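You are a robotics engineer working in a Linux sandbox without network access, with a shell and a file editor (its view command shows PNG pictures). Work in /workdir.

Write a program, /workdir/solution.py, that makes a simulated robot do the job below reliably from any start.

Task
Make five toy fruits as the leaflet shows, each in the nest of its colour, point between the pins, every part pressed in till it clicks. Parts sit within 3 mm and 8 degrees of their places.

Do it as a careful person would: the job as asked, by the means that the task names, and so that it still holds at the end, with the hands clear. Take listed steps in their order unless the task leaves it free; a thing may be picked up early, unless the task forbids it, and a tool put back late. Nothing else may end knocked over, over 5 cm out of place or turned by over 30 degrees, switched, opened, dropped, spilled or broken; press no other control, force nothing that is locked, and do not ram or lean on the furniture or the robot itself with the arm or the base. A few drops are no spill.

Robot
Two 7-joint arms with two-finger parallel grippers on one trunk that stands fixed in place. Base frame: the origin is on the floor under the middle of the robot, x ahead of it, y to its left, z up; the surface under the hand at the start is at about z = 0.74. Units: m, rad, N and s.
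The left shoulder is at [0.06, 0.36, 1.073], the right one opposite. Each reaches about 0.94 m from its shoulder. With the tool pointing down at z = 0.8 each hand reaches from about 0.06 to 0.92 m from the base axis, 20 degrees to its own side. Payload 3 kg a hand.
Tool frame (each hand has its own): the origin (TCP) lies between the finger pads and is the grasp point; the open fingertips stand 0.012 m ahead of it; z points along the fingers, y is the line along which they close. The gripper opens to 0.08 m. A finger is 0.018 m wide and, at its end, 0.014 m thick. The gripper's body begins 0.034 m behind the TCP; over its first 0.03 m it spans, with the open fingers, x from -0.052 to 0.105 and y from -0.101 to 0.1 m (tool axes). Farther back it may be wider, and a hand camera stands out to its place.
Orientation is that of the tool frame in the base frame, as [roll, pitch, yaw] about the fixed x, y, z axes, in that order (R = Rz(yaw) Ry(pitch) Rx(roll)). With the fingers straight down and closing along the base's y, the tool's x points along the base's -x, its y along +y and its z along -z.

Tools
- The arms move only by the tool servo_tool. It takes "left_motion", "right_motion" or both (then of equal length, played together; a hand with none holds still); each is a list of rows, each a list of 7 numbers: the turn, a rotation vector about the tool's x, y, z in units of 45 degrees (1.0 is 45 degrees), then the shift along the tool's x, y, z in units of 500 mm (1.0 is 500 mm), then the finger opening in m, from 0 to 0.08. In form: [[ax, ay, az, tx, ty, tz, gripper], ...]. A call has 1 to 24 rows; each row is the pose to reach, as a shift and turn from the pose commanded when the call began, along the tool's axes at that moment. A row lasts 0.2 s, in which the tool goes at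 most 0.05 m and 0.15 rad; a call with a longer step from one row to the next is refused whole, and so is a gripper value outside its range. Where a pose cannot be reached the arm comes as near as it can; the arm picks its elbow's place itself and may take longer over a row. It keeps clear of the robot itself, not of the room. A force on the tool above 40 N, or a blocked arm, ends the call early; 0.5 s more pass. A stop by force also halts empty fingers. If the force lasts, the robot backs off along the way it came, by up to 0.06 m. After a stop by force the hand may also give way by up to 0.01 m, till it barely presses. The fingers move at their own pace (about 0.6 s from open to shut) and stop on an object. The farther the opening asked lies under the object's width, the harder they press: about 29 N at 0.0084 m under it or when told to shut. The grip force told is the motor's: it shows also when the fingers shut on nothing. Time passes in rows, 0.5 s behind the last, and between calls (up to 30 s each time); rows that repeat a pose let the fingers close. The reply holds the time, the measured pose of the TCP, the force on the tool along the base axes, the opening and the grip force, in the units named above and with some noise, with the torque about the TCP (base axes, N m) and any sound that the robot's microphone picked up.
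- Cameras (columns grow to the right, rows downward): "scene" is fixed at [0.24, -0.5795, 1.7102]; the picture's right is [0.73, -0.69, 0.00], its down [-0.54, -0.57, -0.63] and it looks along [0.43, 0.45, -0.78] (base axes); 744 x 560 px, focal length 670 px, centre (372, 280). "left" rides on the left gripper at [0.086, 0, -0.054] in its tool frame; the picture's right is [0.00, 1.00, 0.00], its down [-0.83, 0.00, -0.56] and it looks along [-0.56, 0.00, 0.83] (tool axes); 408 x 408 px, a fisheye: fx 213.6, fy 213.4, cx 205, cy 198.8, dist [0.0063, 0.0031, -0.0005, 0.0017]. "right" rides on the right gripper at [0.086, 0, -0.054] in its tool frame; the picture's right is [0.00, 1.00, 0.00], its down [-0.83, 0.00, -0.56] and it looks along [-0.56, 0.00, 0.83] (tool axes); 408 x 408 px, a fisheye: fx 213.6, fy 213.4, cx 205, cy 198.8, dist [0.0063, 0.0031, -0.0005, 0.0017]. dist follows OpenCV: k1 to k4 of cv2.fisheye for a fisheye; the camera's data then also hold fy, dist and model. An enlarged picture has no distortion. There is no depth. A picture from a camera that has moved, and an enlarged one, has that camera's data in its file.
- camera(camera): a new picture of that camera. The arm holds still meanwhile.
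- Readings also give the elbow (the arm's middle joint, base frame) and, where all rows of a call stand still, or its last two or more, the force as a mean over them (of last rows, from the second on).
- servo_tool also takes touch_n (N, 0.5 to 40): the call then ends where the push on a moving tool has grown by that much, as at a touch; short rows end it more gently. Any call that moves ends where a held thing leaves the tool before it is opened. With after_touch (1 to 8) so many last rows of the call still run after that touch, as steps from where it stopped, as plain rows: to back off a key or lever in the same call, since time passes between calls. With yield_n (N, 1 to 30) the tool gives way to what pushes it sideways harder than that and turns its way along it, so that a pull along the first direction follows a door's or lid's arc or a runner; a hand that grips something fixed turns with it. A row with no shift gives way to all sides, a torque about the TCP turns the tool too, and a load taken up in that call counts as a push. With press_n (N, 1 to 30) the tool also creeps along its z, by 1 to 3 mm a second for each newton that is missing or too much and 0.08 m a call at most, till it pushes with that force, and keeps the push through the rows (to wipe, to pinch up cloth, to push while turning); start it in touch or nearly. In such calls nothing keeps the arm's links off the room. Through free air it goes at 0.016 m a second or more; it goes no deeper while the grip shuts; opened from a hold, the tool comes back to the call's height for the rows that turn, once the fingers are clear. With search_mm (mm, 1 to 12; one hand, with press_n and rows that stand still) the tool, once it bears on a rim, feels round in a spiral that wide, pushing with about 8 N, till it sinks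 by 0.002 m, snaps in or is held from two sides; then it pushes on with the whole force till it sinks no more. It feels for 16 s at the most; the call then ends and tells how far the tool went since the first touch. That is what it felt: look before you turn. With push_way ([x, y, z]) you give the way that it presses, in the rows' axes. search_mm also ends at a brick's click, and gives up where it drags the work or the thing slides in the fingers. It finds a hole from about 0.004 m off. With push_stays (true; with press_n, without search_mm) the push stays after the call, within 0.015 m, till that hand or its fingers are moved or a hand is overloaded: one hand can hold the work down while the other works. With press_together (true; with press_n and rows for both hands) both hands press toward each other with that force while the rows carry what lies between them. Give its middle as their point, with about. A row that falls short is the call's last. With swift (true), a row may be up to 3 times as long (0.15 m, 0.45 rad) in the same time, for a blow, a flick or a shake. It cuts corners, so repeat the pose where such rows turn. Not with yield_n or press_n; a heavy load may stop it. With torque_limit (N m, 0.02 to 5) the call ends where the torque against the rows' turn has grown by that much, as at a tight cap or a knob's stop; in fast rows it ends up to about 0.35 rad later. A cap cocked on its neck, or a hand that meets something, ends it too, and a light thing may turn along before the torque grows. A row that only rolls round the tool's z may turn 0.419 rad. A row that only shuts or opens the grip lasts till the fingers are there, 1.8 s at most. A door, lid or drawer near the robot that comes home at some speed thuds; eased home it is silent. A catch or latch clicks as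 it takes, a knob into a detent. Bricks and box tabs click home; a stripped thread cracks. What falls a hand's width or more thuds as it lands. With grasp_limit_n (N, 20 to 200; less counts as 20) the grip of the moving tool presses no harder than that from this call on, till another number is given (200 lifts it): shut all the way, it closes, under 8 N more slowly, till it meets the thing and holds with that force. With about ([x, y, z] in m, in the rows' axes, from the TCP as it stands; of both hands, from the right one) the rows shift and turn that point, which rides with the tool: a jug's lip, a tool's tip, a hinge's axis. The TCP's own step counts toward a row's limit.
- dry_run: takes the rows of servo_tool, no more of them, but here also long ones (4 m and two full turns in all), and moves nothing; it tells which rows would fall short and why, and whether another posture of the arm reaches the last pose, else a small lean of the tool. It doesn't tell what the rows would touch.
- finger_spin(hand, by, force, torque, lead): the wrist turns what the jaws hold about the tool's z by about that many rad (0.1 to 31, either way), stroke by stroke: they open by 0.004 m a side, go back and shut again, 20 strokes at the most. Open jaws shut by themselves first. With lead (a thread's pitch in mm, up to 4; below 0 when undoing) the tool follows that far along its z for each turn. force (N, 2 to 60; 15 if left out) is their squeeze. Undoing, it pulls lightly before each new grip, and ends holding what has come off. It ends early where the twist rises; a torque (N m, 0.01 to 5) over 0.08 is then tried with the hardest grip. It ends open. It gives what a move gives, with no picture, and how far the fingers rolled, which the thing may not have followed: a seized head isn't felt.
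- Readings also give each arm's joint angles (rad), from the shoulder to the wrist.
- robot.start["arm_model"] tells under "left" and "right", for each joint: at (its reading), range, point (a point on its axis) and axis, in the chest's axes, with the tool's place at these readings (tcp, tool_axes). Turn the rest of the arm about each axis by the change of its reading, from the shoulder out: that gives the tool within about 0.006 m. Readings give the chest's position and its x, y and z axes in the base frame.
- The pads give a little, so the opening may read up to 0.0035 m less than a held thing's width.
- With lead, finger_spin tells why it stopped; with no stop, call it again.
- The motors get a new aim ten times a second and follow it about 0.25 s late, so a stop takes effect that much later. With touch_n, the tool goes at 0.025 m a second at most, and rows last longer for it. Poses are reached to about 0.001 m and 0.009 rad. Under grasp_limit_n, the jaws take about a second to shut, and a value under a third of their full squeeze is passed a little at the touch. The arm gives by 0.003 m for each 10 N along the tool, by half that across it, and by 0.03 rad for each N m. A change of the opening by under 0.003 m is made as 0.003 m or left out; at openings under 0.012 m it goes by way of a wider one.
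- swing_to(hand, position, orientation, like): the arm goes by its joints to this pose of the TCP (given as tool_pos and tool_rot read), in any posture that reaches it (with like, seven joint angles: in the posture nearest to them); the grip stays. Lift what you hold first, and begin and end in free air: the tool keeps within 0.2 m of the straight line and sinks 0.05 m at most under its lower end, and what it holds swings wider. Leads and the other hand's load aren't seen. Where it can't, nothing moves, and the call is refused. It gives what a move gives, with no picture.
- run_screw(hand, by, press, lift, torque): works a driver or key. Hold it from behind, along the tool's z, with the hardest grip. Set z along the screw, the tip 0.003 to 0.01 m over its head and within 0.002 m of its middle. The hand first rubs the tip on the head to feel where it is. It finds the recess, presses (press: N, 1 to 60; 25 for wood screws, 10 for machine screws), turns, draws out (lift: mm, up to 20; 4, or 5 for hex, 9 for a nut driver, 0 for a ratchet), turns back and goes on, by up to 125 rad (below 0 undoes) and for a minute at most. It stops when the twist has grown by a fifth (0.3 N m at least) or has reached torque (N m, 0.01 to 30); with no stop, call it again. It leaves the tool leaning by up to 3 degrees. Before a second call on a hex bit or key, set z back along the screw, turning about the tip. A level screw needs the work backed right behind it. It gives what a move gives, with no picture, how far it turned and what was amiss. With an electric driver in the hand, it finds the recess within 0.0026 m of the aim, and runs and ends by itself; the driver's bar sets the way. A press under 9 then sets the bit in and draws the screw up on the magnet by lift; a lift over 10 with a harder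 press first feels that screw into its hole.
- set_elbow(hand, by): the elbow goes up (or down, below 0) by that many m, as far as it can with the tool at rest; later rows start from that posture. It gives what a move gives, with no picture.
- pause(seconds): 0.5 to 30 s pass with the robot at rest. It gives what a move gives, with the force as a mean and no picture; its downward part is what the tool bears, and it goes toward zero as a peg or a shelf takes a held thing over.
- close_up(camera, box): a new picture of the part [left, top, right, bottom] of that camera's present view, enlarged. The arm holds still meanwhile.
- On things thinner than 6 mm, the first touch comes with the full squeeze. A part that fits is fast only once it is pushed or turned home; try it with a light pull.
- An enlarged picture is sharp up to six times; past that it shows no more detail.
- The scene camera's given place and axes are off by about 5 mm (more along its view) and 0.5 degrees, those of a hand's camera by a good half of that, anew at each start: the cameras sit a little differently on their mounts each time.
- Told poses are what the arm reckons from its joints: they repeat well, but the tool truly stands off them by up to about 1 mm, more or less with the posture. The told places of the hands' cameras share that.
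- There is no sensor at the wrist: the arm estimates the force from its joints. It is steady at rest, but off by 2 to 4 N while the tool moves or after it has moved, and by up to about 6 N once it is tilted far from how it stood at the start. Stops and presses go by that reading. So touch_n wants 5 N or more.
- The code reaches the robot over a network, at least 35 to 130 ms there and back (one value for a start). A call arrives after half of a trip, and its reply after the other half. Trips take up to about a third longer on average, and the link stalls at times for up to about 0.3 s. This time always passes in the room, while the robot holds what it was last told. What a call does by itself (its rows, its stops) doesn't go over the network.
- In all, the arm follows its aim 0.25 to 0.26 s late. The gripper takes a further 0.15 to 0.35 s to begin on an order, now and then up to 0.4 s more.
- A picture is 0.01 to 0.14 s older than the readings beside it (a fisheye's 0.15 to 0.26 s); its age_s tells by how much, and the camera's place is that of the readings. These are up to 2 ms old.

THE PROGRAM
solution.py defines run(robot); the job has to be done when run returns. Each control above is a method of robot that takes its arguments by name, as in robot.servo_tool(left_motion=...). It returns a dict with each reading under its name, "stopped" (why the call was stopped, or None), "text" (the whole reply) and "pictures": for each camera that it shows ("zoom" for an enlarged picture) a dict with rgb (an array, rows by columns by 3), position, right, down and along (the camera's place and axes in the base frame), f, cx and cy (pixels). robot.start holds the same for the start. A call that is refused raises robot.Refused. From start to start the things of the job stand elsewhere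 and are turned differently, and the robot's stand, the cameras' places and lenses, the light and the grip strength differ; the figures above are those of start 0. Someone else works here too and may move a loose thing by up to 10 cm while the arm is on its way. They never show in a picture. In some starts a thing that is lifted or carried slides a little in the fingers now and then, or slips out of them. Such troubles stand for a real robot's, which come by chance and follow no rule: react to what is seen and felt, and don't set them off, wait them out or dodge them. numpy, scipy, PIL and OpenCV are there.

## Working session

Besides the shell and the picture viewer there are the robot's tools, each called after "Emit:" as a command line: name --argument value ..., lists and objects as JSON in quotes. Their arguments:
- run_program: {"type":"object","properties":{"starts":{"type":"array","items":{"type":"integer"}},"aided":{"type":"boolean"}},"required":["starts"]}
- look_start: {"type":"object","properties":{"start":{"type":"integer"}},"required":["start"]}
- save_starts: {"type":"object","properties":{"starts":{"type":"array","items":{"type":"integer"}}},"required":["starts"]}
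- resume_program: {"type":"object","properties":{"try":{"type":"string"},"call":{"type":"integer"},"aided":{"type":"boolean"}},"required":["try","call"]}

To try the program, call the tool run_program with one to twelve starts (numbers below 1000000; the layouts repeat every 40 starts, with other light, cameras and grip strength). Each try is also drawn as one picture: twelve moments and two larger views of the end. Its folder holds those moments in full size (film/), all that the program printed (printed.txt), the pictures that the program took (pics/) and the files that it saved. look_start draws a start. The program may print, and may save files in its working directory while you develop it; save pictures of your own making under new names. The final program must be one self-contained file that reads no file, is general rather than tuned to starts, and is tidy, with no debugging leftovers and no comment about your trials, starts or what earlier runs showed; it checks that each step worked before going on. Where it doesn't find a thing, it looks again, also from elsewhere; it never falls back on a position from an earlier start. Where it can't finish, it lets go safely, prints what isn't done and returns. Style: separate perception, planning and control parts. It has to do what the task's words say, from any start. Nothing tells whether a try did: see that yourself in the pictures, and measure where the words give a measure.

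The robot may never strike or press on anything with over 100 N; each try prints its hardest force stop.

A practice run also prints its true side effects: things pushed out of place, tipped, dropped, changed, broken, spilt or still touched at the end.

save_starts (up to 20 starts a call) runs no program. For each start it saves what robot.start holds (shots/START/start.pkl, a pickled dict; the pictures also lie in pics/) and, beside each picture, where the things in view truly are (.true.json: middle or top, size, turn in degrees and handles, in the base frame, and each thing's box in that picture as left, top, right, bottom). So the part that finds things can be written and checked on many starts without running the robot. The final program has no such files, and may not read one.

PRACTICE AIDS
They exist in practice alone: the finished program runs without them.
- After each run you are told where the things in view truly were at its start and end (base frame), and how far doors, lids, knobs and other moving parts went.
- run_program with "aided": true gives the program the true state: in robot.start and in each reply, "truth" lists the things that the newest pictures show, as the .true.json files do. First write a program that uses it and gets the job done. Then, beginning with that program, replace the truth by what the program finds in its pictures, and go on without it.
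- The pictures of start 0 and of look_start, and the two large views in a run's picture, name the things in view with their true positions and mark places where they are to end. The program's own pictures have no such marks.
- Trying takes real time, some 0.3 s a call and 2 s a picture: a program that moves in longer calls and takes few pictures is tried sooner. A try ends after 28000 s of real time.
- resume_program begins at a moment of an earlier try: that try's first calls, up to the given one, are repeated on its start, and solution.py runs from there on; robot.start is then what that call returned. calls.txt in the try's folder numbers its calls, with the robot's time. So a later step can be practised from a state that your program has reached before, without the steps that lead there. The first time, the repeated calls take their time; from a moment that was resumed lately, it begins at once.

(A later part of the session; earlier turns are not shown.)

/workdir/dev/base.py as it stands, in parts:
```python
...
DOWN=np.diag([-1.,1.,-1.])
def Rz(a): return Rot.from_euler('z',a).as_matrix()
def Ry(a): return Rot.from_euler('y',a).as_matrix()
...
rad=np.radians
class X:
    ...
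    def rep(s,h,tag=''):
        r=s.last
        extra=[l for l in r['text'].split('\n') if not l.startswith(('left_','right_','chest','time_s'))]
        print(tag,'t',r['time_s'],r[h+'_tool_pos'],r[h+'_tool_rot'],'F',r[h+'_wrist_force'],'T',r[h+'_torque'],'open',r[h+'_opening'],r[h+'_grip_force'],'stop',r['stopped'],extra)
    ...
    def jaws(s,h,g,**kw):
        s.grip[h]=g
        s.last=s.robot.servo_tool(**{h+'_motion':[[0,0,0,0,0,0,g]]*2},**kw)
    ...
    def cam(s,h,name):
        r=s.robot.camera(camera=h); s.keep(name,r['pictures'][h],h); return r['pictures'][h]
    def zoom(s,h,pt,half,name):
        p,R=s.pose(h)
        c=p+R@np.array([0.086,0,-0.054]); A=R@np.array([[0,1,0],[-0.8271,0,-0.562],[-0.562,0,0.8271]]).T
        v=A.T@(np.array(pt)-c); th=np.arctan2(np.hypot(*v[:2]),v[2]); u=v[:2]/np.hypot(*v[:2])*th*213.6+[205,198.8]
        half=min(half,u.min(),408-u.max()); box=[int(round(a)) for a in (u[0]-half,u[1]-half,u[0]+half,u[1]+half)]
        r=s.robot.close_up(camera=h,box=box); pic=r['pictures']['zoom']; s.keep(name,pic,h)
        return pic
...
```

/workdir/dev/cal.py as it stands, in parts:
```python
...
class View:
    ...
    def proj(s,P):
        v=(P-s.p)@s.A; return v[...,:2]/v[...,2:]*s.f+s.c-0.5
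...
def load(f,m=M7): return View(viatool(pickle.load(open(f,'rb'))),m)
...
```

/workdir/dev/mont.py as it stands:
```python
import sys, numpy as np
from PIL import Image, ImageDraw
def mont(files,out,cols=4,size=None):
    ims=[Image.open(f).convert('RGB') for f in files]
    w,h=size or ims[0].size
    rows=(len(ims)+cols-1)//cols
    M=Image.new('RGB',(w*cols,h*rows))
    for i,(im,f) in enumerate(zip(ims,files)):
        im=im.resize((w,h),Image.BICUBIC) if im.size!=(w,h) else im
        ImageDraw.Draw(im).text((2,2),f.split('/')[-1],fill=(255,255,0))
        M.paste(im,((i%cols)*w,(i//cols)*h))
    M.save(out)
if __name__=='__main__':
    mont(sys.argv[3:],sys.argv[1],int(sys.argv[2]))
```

View /tmp/a.png

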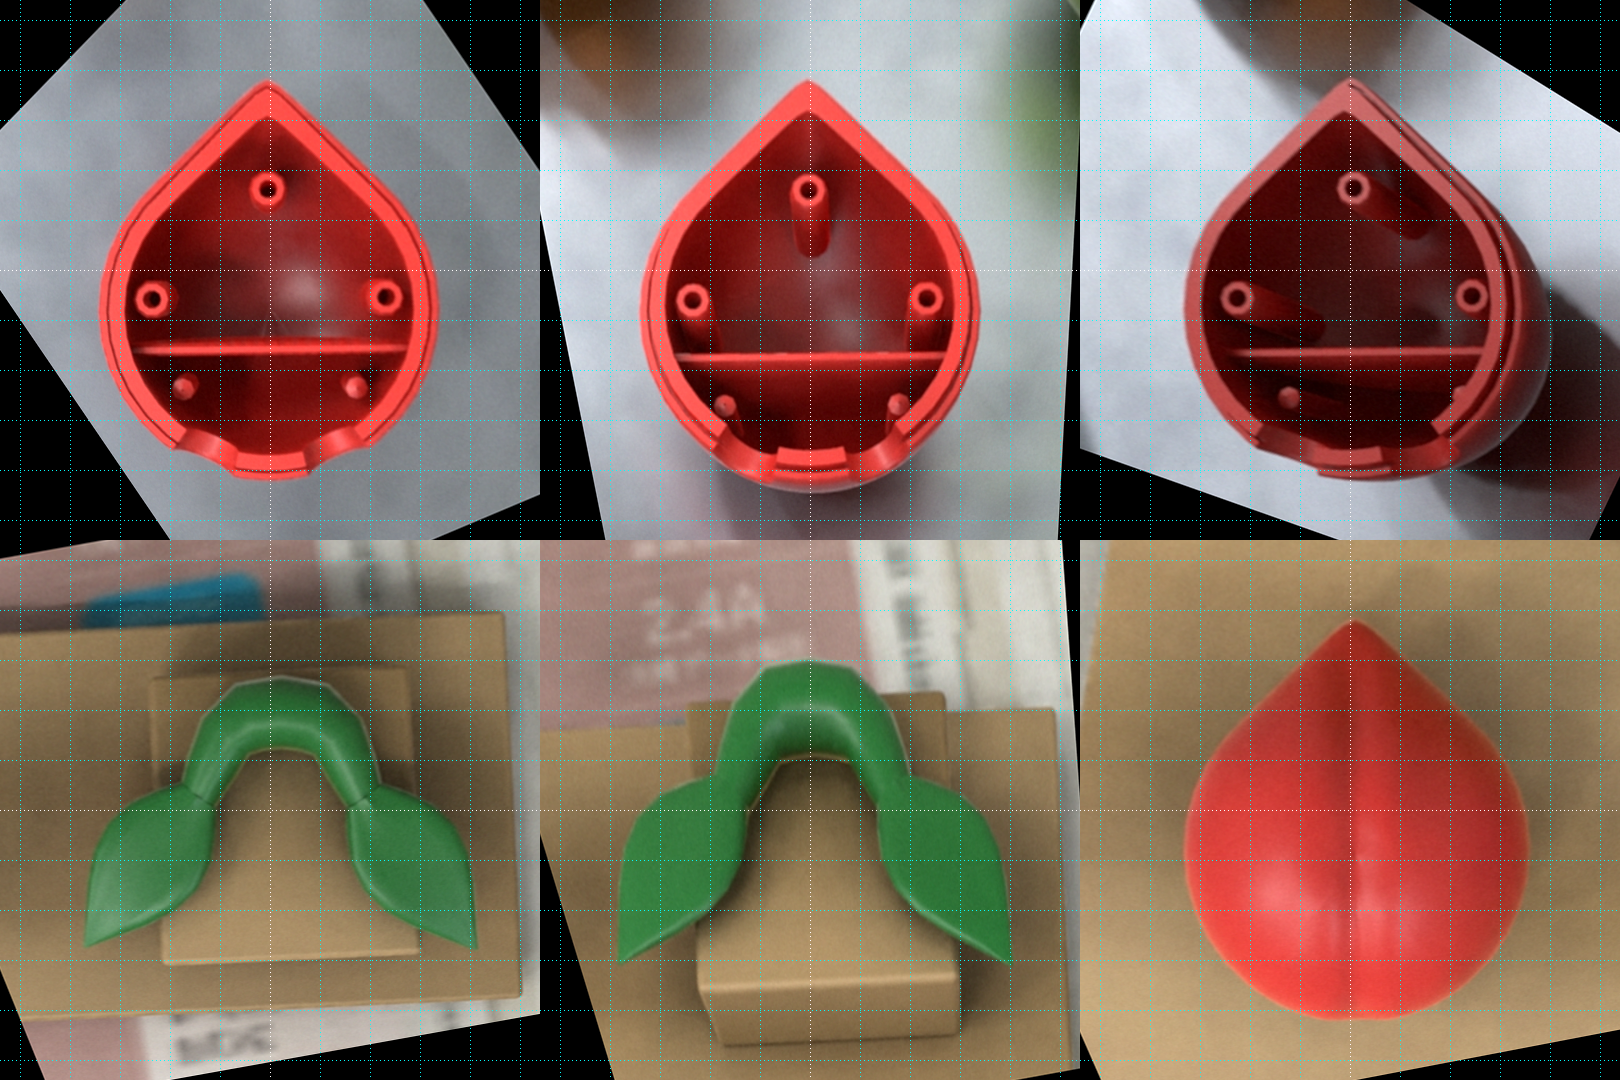

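```bash
cd /workdir && cat > dev/fit.py <<'EOF'
from cal import *
from scipy.spatial import cKDTree
from scipy.ndimage import gaussian_filter1d, map_coordinates
def outline(v,W,cell_m=0.00035,every=3):
    u=v.proj(W); cell=cell_m*v.f/np.mean((W[::50]-v.p)@v.A[:,2])
    o=u.min(0)-4*cell; g=np.rint((u-o)/cell).astype(int)
    m=np.zeros(g.max(0)[::-1]+5,np.uint8); m[g[:,1],g[:,0]]=1
    m=cv2.morphologyEx(m,cv2.MORPH_CLOSE,np.ones((3,3),np.uint8))
    c=max(cv2.findContours(m,cv2.RETR_EXTERNAL,cv2.CHAIN_APPROX_NONE)[0],key=len)[:,0].astype(float)
    t=gaussian_filter1d(c,2.0,axis=0,order=1,mode='wrap')[::every]; c=c[::every]
    n=np.c_[-t[:,1],t[:,0]]; n/=np.linalg.norm(n,axis=1)[:,None]+1e-9
    rim=np.flatnonzero(cv2.erode(m,np.ones((5,5),np.uint8))[g[:,1],g[:,0]]==0)
    i=rim[cKDTree(u[rim]).query(o+(c+2.5*n)*cell)[1]]
    return i,n
def chroma(rgb):
    f=cv2.GaussianBlur(rgb.astype(np.float32),(0,0),1.0)+4
    return f/f.sum(-1,keepdims=True)
def edges(img,obj,u,n,span):
    s=np.arange(-span-6,span+6.01,0.5); q=(u[:,None]+n[:,None]*s[None,:,None]).astype(np.float32)
    L=cv2.remap(img,q[...,0],q[...,1],cv2.INTER_LINEAR,borderMode=cv2.BORDER_REPLICATE); O=cv2.remap(obj,q[...,0],q[...,1],cv2.INTER_LINEAR)
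    g=np.linalg.norm(gaussian_filter1d(L,1.5,axis=1,order=1),axis=2)
    go=-gaussian_filter1d(O,5,axis=1,order=1)
    sc=(g*np.clip(go,0,None))[:,12:-12]; k=sc.argmax(1)+12
    r=np.arange(len(u))
    for _ in range(4): k=np.clip(k+(g[r,k+1]>g[r,k])*1-(g[r,k-1]>g[r,k])*(g[r,k+1]<=g[r,k]),2,len(s)-3)
    a,b,c=g[r,k-1],g[r,k],g[r,k+1]
    d=s[k]+0.5*np.clip(0.5*(a-c)/np.minimum(a-2*b+c,-1e-6),-0.5,0.5)
    return d,go[r,k]>0.01
def prep(v,col):
    v.img=cv2.GaussianBlur(v.rgb.astype(np.float32),(0,0),0.7); ch=chroma(v.rgb)
    v.obj=np.clip(col(ch),0,1).astype(np.float32)
def fitmodel(V,build,x0,spans=(14,8,4,3,3),names=None,prior=None,show=None,offs=True):
    x=np.r_[x0,np.zeros(2*len(V))]; nx=len(x0)
    for span in spans:
        W=build(x[:nx]); obs=[]
        for j,v in enumerate(V):
            i,n=outline(v,W); u=v.proj(W[i])+x[nx+2*j:nx+2*j+2]; d,ok=edges(v.img,v.obj,u,n,span)
            obs.append((i[ok],n[ok],(u+n*d[:,None])[ok]))
        def res(x):
            W=build(x[:nx])
            r=[((v.proj(W[i])+x[nx+2*j:nx+2*j+2]-q)*n).sum(1) for j,(v,(i,n,q)) in enumerate(zip(V,obs))]
            return np.concatenate(r+[x[nx:]*1.0,(x[:nx]-x0)*0.3])
        r=least_squares(res,x,loss='cauchy',f_scale=max(0.7,span/5),max_nfev=12); x=r.x
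    print('med',np.median(np.abs(r.fun)),'offs',np.abs(x[nx:]).max()); print(dict(zip(names,np.round(x[:nx],2).tolist())))
    W=build(x[:nx]); ims=[]
    for j,(v,(i,n,q)) in enumerate(zip(V,obs)):
        im=np.clip(v.rgb*1.4,0,255).astype(np.uint8); i2,_=outline(v,W); u=v.proj(W[i])+x[nx+2*j:nx+2*j+2]
        e=((q-u)*n).sum(1)
        for a in v.proj(W[i2])+x[nx+2*j:nx+2*j+2]: cv2.circle(im,tuple(np.rint(a).astype(int).tolist()),1,(255,255,255),-1)
        for a,b,c in zip(u,n,e): cv2.line(im,tuple(np.rint(a).astype(int).tolist()),tuple(np.rint(a+b*c*5).astype(int).tolist()),(0,255,255),1)
        ims.append(im)
    ims+= [ims[0]*0]*(-len(ims)%4)
    cv2.imwrite(show,np.vstack([np.hstack(ims[k:k+4]) for k in range(0,len(ims),4)])[...,::-1])
    return x[:nx]
def place(P,c,x):
    return c+(P@Rot.from_euler('xyz',[x[4],x[5],x[3]],degrees=True).as_matrix().T+x[:3])*1e-3
EOF
cat > dev/fit_shell.py <<'EOF'
from fit import *
import sys
kind=sys.argv[1]
ph,ps=np.meshgrid(np.radians(np.arange(-180,180,0.75)),np.radians(np.arange(0,90,1.0)))
def shell(q,kind):
    R,H,T,g1,g2,gd,gw,nr,ny,na,lip,li,p1,p2=q
    a0=np.arccos(R/T); r=np.where(abs(ph)<a0,R/np.cos(a0-abs(ph)),R)
    cs=np.cos(ps); sn=np.sin(ps)
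    r=R+(r-R)*(1-g1*sn-g2*sn**2)+p1*np.sin(2*ps)+p2*np.sin(4*ps)
    P=np.stack([r*cs*np.cos(ph),r*cs*np.sin(ph),H*sn*(1+(p1*np.sin(2*ps)+p2*np.sin(4*ps))/R)],-1).reshape(-1,3)
    if kind=='face':
        P*=(1-gd/R*np.exp(-(P[:,1]/gw)**2)*np.clip(P[:,2]/5,0,1))[:,None]
    f=ph[0]; r=np.where(abs(f)<a0,R/np.cos(a0-abs(f)),R); e=[]
    for s in np.linspace(0,1,8):
        k=1-s*2.0/R; e.append(np.c_[r*k*np.cos(f),r*k*np.sin(f),0*f])
    if kind=='back':
        for s in np.linspace(0,1,5):
            for z in np.linspace(0,1,4):
                k=1-(li+s*1.3)/R; e.append(np.c_[r*k*np.cos(f),r*k*np.sin(f),0*f-lip*z])
    P=np.vstack([P]+e)
    # push notch points out to the notch wall
    a=np.radians(na); w=(abs(P[:,1])-ny)*np.cos(a)+(P[:,0]+15.5)*np.sin(a); z=P[:,2]
    zz=np.maximum(z,0)+1e-3; d=np.hypot(w,zz); ins=(d<nr)&(P[:,0]<0)
    dw=np.where(ins,w*(nr/d-1),0); dz=np.where(ins&(z>=0),zz*(nr/d-1),0)
    P[:,1]+=np.sign(P[:,1])*dw*np.cos(a); P[:,0]+=dw*np.sin(a); P[:,2]+=dz
    if kind=='back': P[:,2]*=-1
    return P
V=[load(f) for f in sorted(glob.glob(f'runs/006_start7/{kind}_*.pkl'))]
for v in V: prep(v,lambda ch:(ch[...,0]-ch[...,1]-0.13)/0.2)
c,yaw={'face':([0.573,-0.459,0.760],-10),'back':([0.496,0.072,0.760],56)}[kind]
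c=np.array(c)-0.004*np.array([np.cos(np.radians(yaw)),np.sin(np.radians(yaw)),0])
x=fitmodel(V,lambda x:place(shell(x[6:],kind),c,x),np.array([0,0,0,yaw,0,0,17,16,23,0.3,0.3,0.8,1.5,2.8,7,25,1,0.9,0,0.]),names='x y z yaw rx ry R H T g1 g2 gd gw nr ny na lip li p1 p2'.split(),show='/tmp/%s.png'%kind)
print(c+x[:3]*1e-3)
EOF
(python3 dev/fit_shell.py face & python3 dev/fit_shell.py back; wait)
```

```text
med 0.38126540478258636 offs 2.690197900224444
{'x': -0.11, 'y': 0.5, 'z': -0.27, 'yaw': 56.57, 'rx': 0.06, 'ry': 0.04, 'R': 17.1, 'H': 12.96, 'T': 23.88, 'g1': 1.84, 'g2': -1.04, 'gd': 0.8, 'gw': 1.5, 'nr': 3.49, 'ny': 6.9, 'na': 24.06, 'lip': 0.77, 'li': 0.77, 'p1': 1.52, 'p2': -0.74}
[0.4937 0.0692 0.7597]
med 0.4443640355717545 offs 4.6272790775624735
{'x': 0.0, 'y': -0.15, 'z': -0.81, 'yaw': -9.18, 'rx': 0.04, 'ry': 0.29, 'R': 17.01, 'H': 17.05, 'T': 23.81, 'g1': 1.82, 'g2': -0.31, 'gd': 0.64, 'gw': 1.9, 'nr': 3.34, 'ny': 6.9, 'na': 23.72, 'lip': 1.0, 'li': 0.9, 'p1': 0.05, 'p2': 0.1}
[ 0.5691 -0.4585  0.7592]
```

View /tmp/face.png

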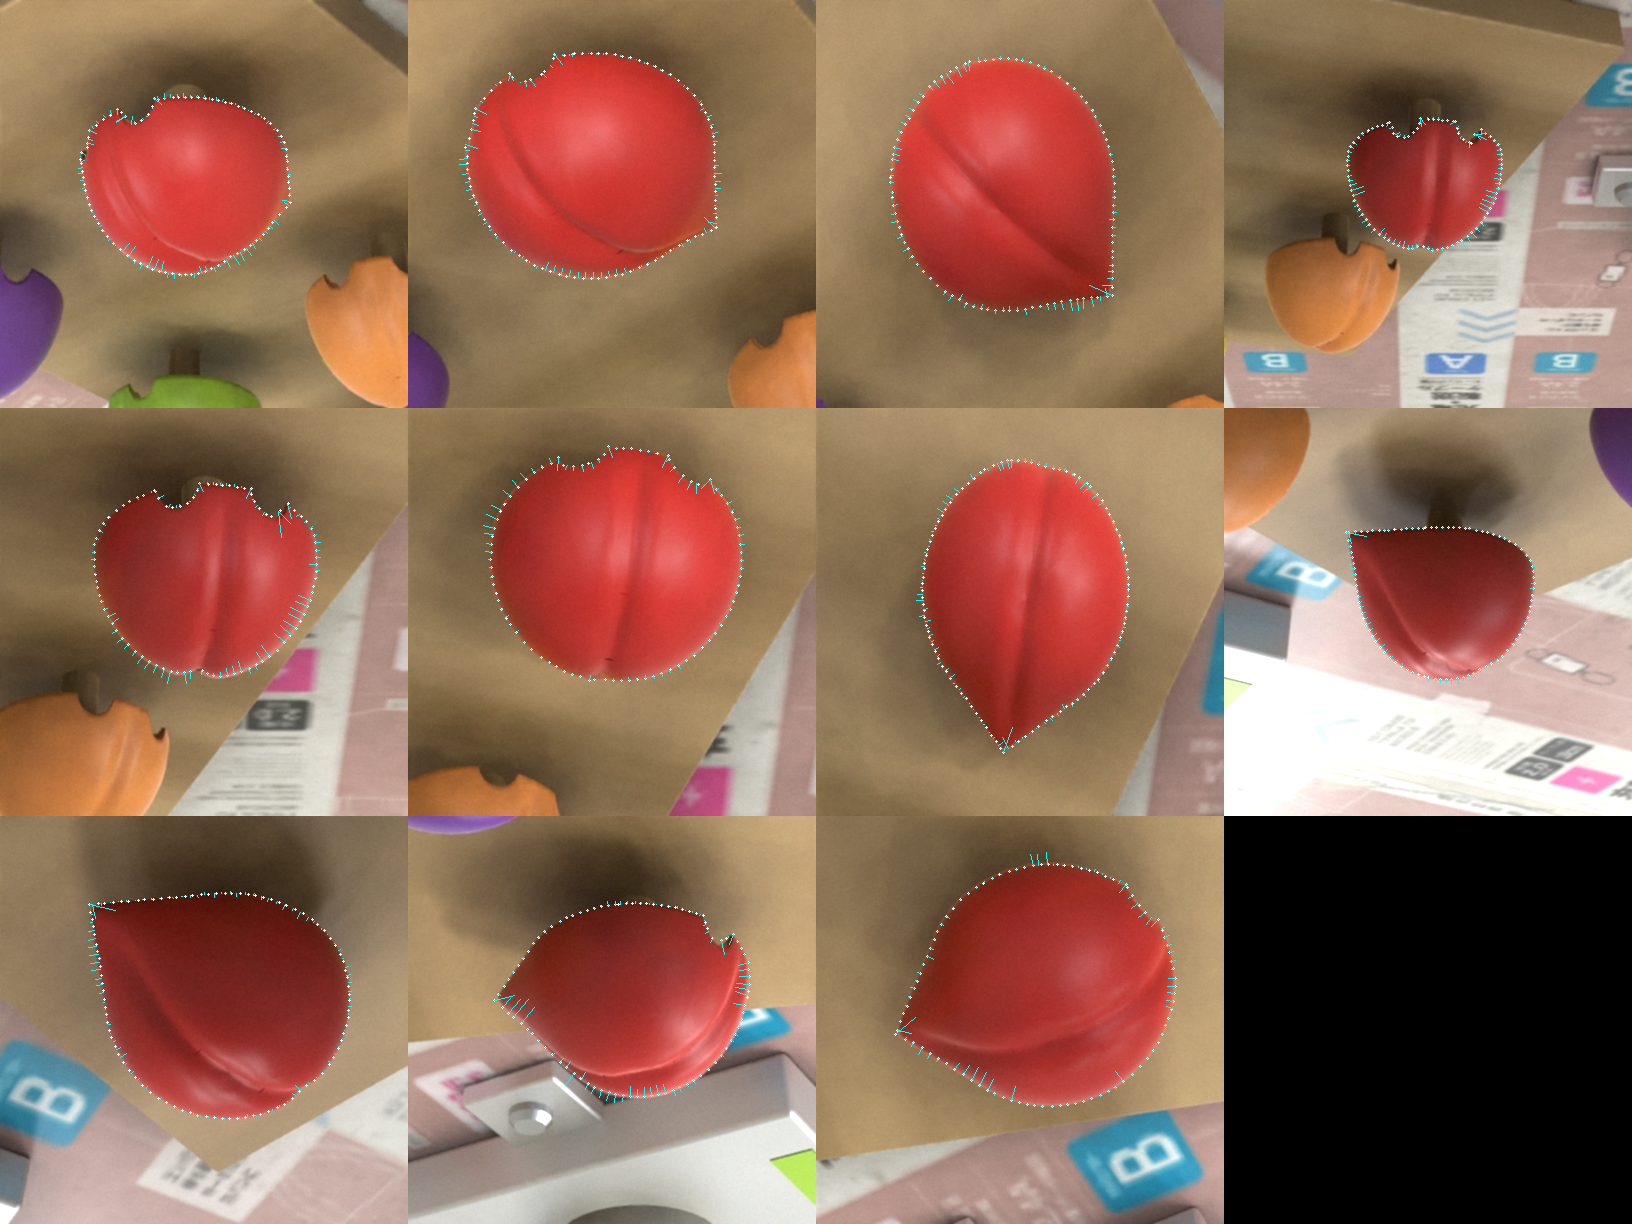

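View /tmp/back.png

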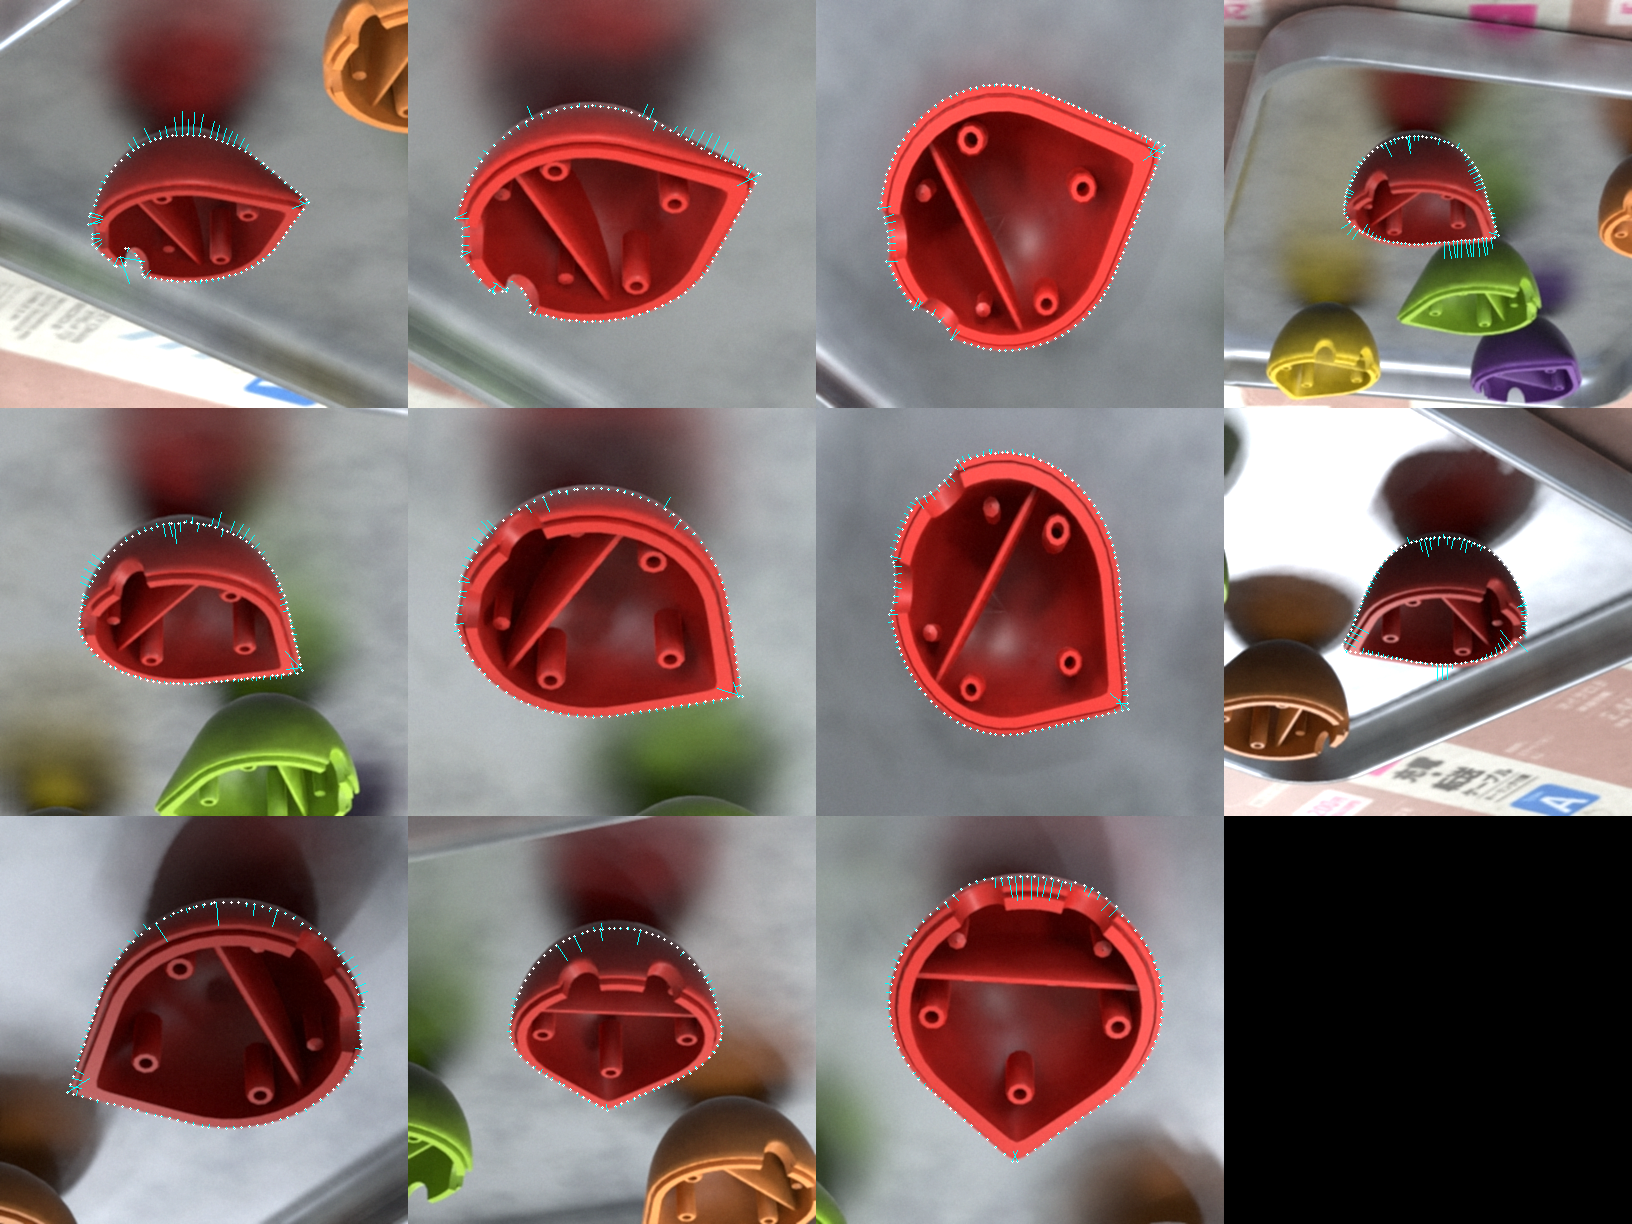

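```bash
cd /workdir && cat > dev/fit_sprig.py <<'EOF'
from fit import *
def sprig(q):
    u0,u1,v1,u2,v2,u3,v3,r0,r1,r2,r3,kz,bu,bv,tu,tv,tz,bz,th=q[:19]; wid=q[19:]
    K=np.array([[u0,0,r0],[u1,v1,r1],[u2,v2,r2],[u3,v3,r3]])
    t=np.linspace(0,3,60); C=np.c_[[np.interp(t,range(4),K[:,k]) for k in range(3)]].T
    T=np.gradient(gaussian_filter1d(C[:,:2],5,axis=0,mode='nearest'),axis=0); T[0]=[0,1]; T/=np.linalg.norm(T,axis=1)[:,None]
    a=np.linspace(0,2*np.pi,80,endpoint=False)
    tube=np.stack([C[:,0,None]+C[:,2,None]*T[:,1,None]*np.cos(a),C[:,1,None]-C[:,2,None]*T[:,0,None]*np.cos(a),kz*C[:,2,None]*np.sin(a)],-1).reshape(-1,3)
    t=np.linspace(0,1,90); w=np.interp(t,np.linspace(0,1,len(wid)+1),np.r_[wid,0.15]); B=np.array([bu,bv,bz]); D=np.array([tu,tv,tz])-B
    N=np.array([D[1],-D[0],0])/np.hypot(*D[:2]); a=np.linspace(0,2*np.pi,120,endpoint=False)
    leaf=(B+t[:,None,None]*D+(w[:,None]*np.cos(a))[...,None]*N+(th*np.sqrt(np.abs(w[:,None])/5)*np.sin(a))[...,None]*[0,0,1]).reshape(-1,3)
    P=np.vstack([tube,leaf]); return np.vstack([P,P*[1,-1,1]])
V=[load(f) for f in sorted(glob.glob(f'runs/006_start7/sprig_*.pkl'))]
for v in V: prep(v,lambda ch:(ch[...,1]-ch[...,0]-0.02)/0.2)
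c=np.array([0.7463,-0.2935,0.758])
x0=np.array([0,0,0,-10,0,-6, 9.7,9.2,3.5,6,6.3,1.3,8.2,3.4,3.2,2.6,1.7,0.9,1.3,8.2,-14,19.6,0,0,1,1.6,4,5.2,5.4,4.6,3.2,1.7])
def build(x):
    x=x.copy(); x[5]=-6
    return place(sprig(x[6:]),c,x)
x=fitmodel(V,build,x0,spans=(14,8,4,3,3),names='x y z yaw rx ry u0 u1 v1 u2 v2 u3 v3 r0 r1 r2 r3 kz bu bv tu tv tz bz th w0 w1 w2 w3 w4 w5 w6'.split(),show='/tmp/a.png')
P=sprig(x[6:]); print(P.min(0),P.max(0), build(x).min(0), build(x).max(0))
EOF
python3 dev/fit_sprig.py
cat > dev/e3.py <<'EOF'
def view(x,h,pt,yaw,elev,name,size=0.027,zc=0.865,tilt=0):
    pt=np.array(pt); dz=zc-pt[2]; back=dz/np.tan(rad(elev))
    R=Rz(rad(yaw))@Ry(rad(-tilt))@DOWN
    c=pt+np.array([-back*np.cos(rad(yaw)),-back*np.sin(rad(yaw)),dz])
    x.go(h,c-R@np.array([0.086,0,-0.054]),R)
    if x.last['stopped']: x.rep(h,name)
    x.zoom(h,pt,max(30,213.6*size/np.hypot(back,dz)),name)
def run(robot):
    x=X(robot); h='right'; x.scene=robot.start['pictures']['scene']
    x.go(h,[0.6,-0.15,0.95],DOWN); x.cam(h,'over')
    pt=[0.61,-0.155,0.757]
    for yaw,els in [(0,[88,55,30]),(-70,[55,30]),(90,[88,45,25])]:
        for el in els: view(x,h,pt,yaw,el,'jig_%d_%d'%(yaw,el),0.045)
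    view(x,h,pt,0,70,'jigall',0.16,0.98)
    x.go(h,[0.5,-0.3,0.9],DOWN)
    for g in (0.08,0.04,0.02,0.0):
        x.jaws(h,g); x.rep(h); x.zoom(h,[0.5,-0.3,0.9],95 if g>0.05 else 65,'fing%d'%(g*1000)); x.cam(h,'fingf%d'%(g*1000))
    x.jaws(h,0.04)
    x.go('left',[0.42,0.0,0.95],Rz(rad(-90))@Ry(rad(-20))@DOWN)
    for k,yaw in enumerate([0,90,-90]):
        x.go(h,[0.42,-0.2,0.93],Rz(rad(yaw))@DOWN)
        d=x.zoom('left',[0.42,-0.2,0.95],95,'side%d'%k)
        d=x.zoom('left',[0.42,-0.2,0.935],35,'sidez%d'%k)
EOF
cat dev/base.py dev/e3.py > solution.py
```

```text
med 0.37994409706279075 offs 6.696001271215896
{'x': 0.58, 'y': 0.09, 'z': -0.35, 'yaw': -10.23, 'rx': -0.28, 'ry': -6.0, 'u0': 9.77, 'u1': 9.41, 'v1': 2.99, 'u2': 7.51, 'v2': 5.45, 'u3': 1.76, 'v3': 8.18, 'r0': 3.3, 'r1': 3.23, 'r2': 2.72, 'r3': 2.03, 'kz': 1.0, 'bu': -0.3, 'bv': 9.63, 'tu': -14.21, 'tv': 19.96, 'tz': 0.18, 'bz': 1.62, 'th': 0.31, 'w0': 3.48, 'w1': 4.96, 'w2': 5.49, 'w3': 5.22, 'w4': 4.3, 'w5': 3.08, 'w6': 1.59}
[-14.2953 -20.0839  -3.3005] [13.0668 20.0839  3.3005] [ 0.7293 -0.3111  0.7554] [ 0.7598 -0.2711  0.762 ]
```

View /tmp/a.png

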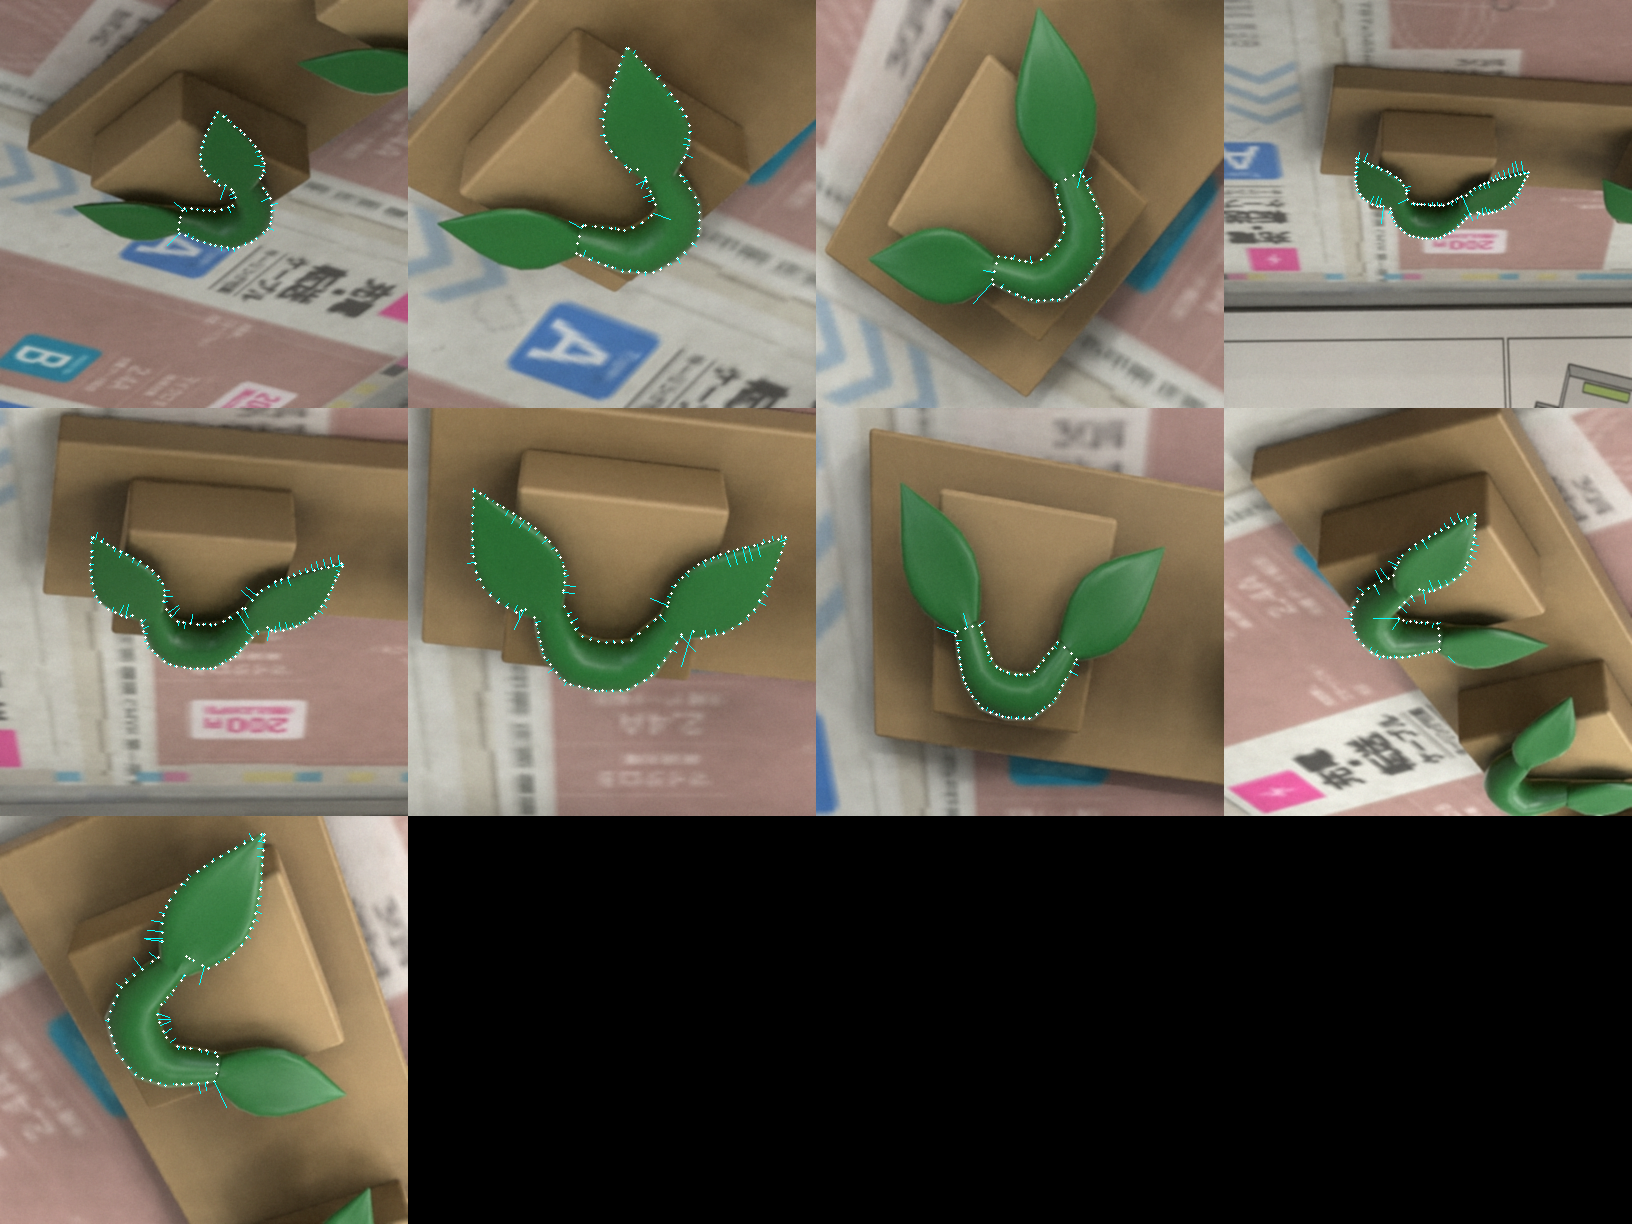

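```bash
cd /workdir && sed -i 's/B=np.array(\[bu,bv,bz\]); D=np.array(\[tu,tv,tz\])-B/B=np.array([u3,v3,0]); D=np.array([tu,tv,tz])-B/; s/leaf=(B+t\[:,None,None\]\*D+/leaf=(B+t[:,None,None]*D+(4*bz*t*(1-t))[:,None,None]*np.array([0,0,1])+/' dev/fit_sprig.py && python3 dev/fit_sprig.py; python3 -c "
from PIL import Image
im=Image.open('/tmp/a.png'); im.crop((0,0,1632,816)).save('/tmp/a.png')"
```

```text
med 0.3912428209672294 offs 5.958223353682396
{'x': 0.74, 'y': 0.17, 'z': -0.11, 'yaw': -10.14, 'rx': -0.08, 'ry': -6.0, 'u0': 9.42, 'u1': 9.11, 'v1': 3.01, 'u2': 6.95, 'v2': 5.6, 'u3': 1.82, 'v3': 7.86, 'r0': 3.32, 'r1': 3.22, 'r2': 2.72, 'r3': 2.0, 'kz': 1.0, 'bu': 1.3, 'bv': 8.2, 'tu': -14.34, 'tv': 19.83, 'tz': -0.31, 'bz': 1.37, 'th': 1.29, 'w0': 1.91, 'w1': 3.8, 'w2': 5.06, 'w3': 5.46, 'w4': 4.9, 'w5': 3.57, 'w6': 1.91}
[-14.4255 -19.9507  -3.3074] [12.7414 19.9507  3.3074] [ 0.7295 -0.311   0.7556] [ 0.7597 -0.2712  0.7622]
```

View /tmp/a.png

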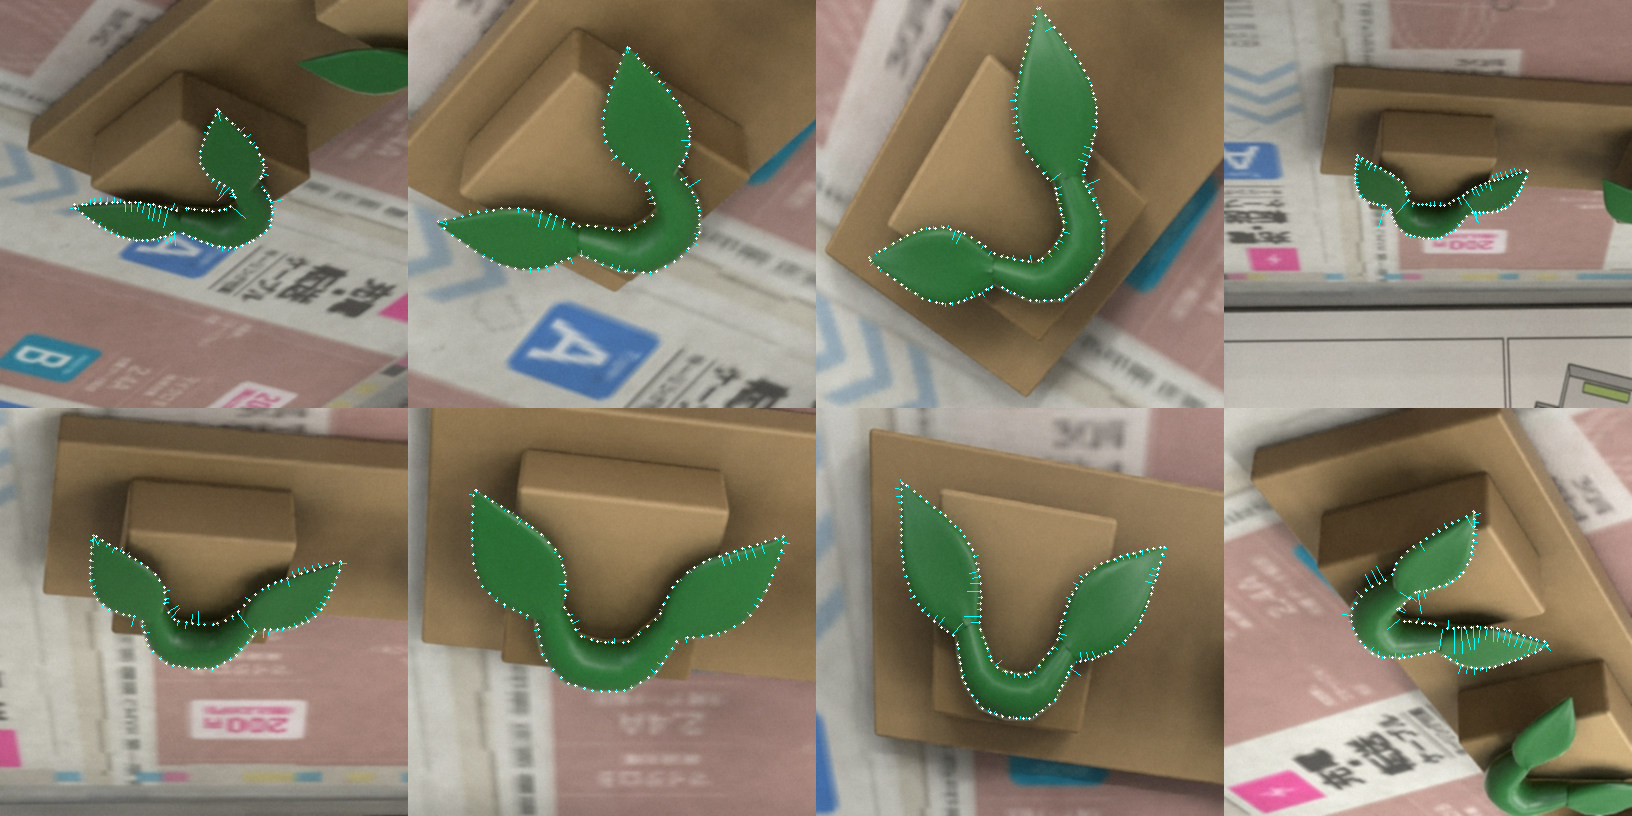

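Emit:
run_program --starts '[7]' --aided true

```text
start 7: the program ran to its end; ended at 60 s after 59 calls; force stops 0; side effects: none; picture: runs/007_start7/film.png
truly, at the start (base frame, m): orange back shell middle [0.506, 0.132, 0.752], turned -79.0 degrees; dark leaf sprig middle [0.779, -0.048, 0.758], turned -93.0 degrees; orange face shell middle [0.632, -0.484, 0.768], turned -130.0 degrees; yellow back shell middle [0.607, 0.039, 0.752], turned -119.0 degrees; dark leaf sprig middle [0.771, -0.108, 0.758], turned -104.0 degrees; yellow face shell middle [0.683, -0.531, 0.768], turned -75.0 degrees; red back shell middle [0.496, 0.072, 0.752], turned -34.0 degrees; dark leaf sprig middle [0.763, -0.171, 0.758], turned -95.0 degrees; red face shell middle [0.573, -0.459, 0.768], turned -100.0 degrees; purple back shell middle [0.611, 0.104, 0.752], turned 56.0 degrees; dark leaf sprig middle [0.755, -0.233, 0.758], turned -89.0 degrees; purple face shell middle [0.561, -0.526, 0.768], turned -160.0 degrees; green back shell middle [0.554, 0.083, 0.752], turned -164.0 degrees; dark leaf sprig middle [0.747, -0.293, 0.758], turned -100.0 degrees; green face shell middle [0.622, -0.546, 0.768], turned -95.0 degrees; sprig rest middle [0.763, -0.17, 0.748], turned -97.0 degrees
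truly, at the end (base frame, m): orange back shell middle [0.506, 0.132, 0.752], turned -79.0 degrees; dark leaf sprig middle [0.779, -0.048, 0.758], turned -93.0 degrees; orange face shell middle [0.632, -0.484, 0.768], turned -130.0 degrees; yellow back shell middle [0.607, 0.039, 0.752], turned -119.0 degrees; dark leaf sprig middle [0.771, -0.108, 0.758], turned -104.0 degrees; yellow face shell middle [0.683, -0.531, 0.768], turned -75.0 degrees; red back shell middle [0.496, 0.072, 0.752], turned -34.0 degrees; dark leaf sprig middle [0.763, -0.171, 0.758], turned -95.0 degrees; red face shell middle [0.573, -0.459, 0.768], turned -100.0 degrees; purple back shell middle [0.611, 0.104, 0.752], turned 56.0 degrees; dark leaf sprig middle [0.755, -0.233, 0.758], turned -89.0 degrees; purple face shell middle [0.561, -0.526, 0.768], turned -160.0 degrees; green back shell middle [0.554, 0.083, 0.752], turned -164.0 degrees; dark leaf sprig middle [0.747, -0.293, 0.758], turned -100.0 degrees; green face shell middle [0.622, -0.546, 0.768], turned -95.0 degrees; small steel tray middle [0.552, 0.087, 0.747], turned -14.0 degrees
 t 35.1 [0.5008, -0.2997, 0.9] [3.14, -0.004, 3.141] F [2.3, 0.8, 1.3] T [0.11, 0.09, 0.06] open 0.0802 0.0 stop None ["right joints allow a turn about the tool's z of: [1.92, -3.665]"]
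 t 37.0 [0.5008, -0.2997, 0.9] [3.14, -0.004, 3.141] F [2.2, 0.7, 1.3] T [0.12, 0.09, 0.07] open 0.0399 0.1 stop None ["right joints allow a turn about the tool's z of: [1.92, -3.665]"]
 t 39.0 [0.5008, -0.2997, 0.8999] [3.14, -0.004, 3.141] F [2.1, 0.9, 1.2] T [0.09, 0.08, 0.07] open 0.0201 0.0 stop None ["right joints allow a turn about the tool's z of: [1.92, -3.665]"]
 t 40.6 [0.5008, -0.2997, 0.9] [3.14, -0.004, 3.141] F [2.2, 0.8, 1.3] T [0.1, 0.09, 0.06] open 0.0 16.8 stop None ["right joints allow a turn about the tool's z of: [1.92, -3.665]"]
```

```bash
cd /workdir && sed -i 's/N=np.array(\[D\[1\],-D\[0\],0\])\/np.hypot(\*D\[:2\])/N=np.array([D[1],-D[0],0])\/np.hypot(*D[:2])+[0,0,bu*0.1]/; s/0.9,1.3,8.2,-14/0.9,0,8.2,-14/' dev/fit_sprig.py && python3 dev/fit_sprig.py; python3 dev/mont.py /tmp/a.png 4 runs/007_start7/jig*.png runs/007_start7/fing{80,40,20,0}.png runs/007_start7/side*.png
```

```text
med 0.3881771519300987 offs 5.826877121786006
{'x': 0.72, 'y': 0.21, 'z': -0.05, 'yaw': -10.15, 'rx': -0.11, 'ry': -6.0, 'u0': 9.43, 'u1': 9.09, 'v1': 3.03, 'u2': 6.98, 'v2': 5.59, 'u3': 1.79, 'v3': 7.88, 'r0': 3.3, 'r1': 3.22, 'r2': 2.71, 'r3': 2.01, 'kz': 1.0, 'bu': -0.19, 'bv': 8.2, 'tu': -14.33, 'tv': 19.82, 'tz': -0.29, 'bz': 1.35, 'th': 1.46, 'w0': 1.89, 'w1': 3.8, 'w2': 5.07, 'w3': 5.46, 'w4': 4.9, 'w5': 3.57, 'w6': 1.9}
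[-14.4147 -19.9402  -3.2903] [12.729  19.9402  3.2903] [ 0.7295 -0.3109  0.7556] [ 0.7596 -0.2712  0.7622]
```

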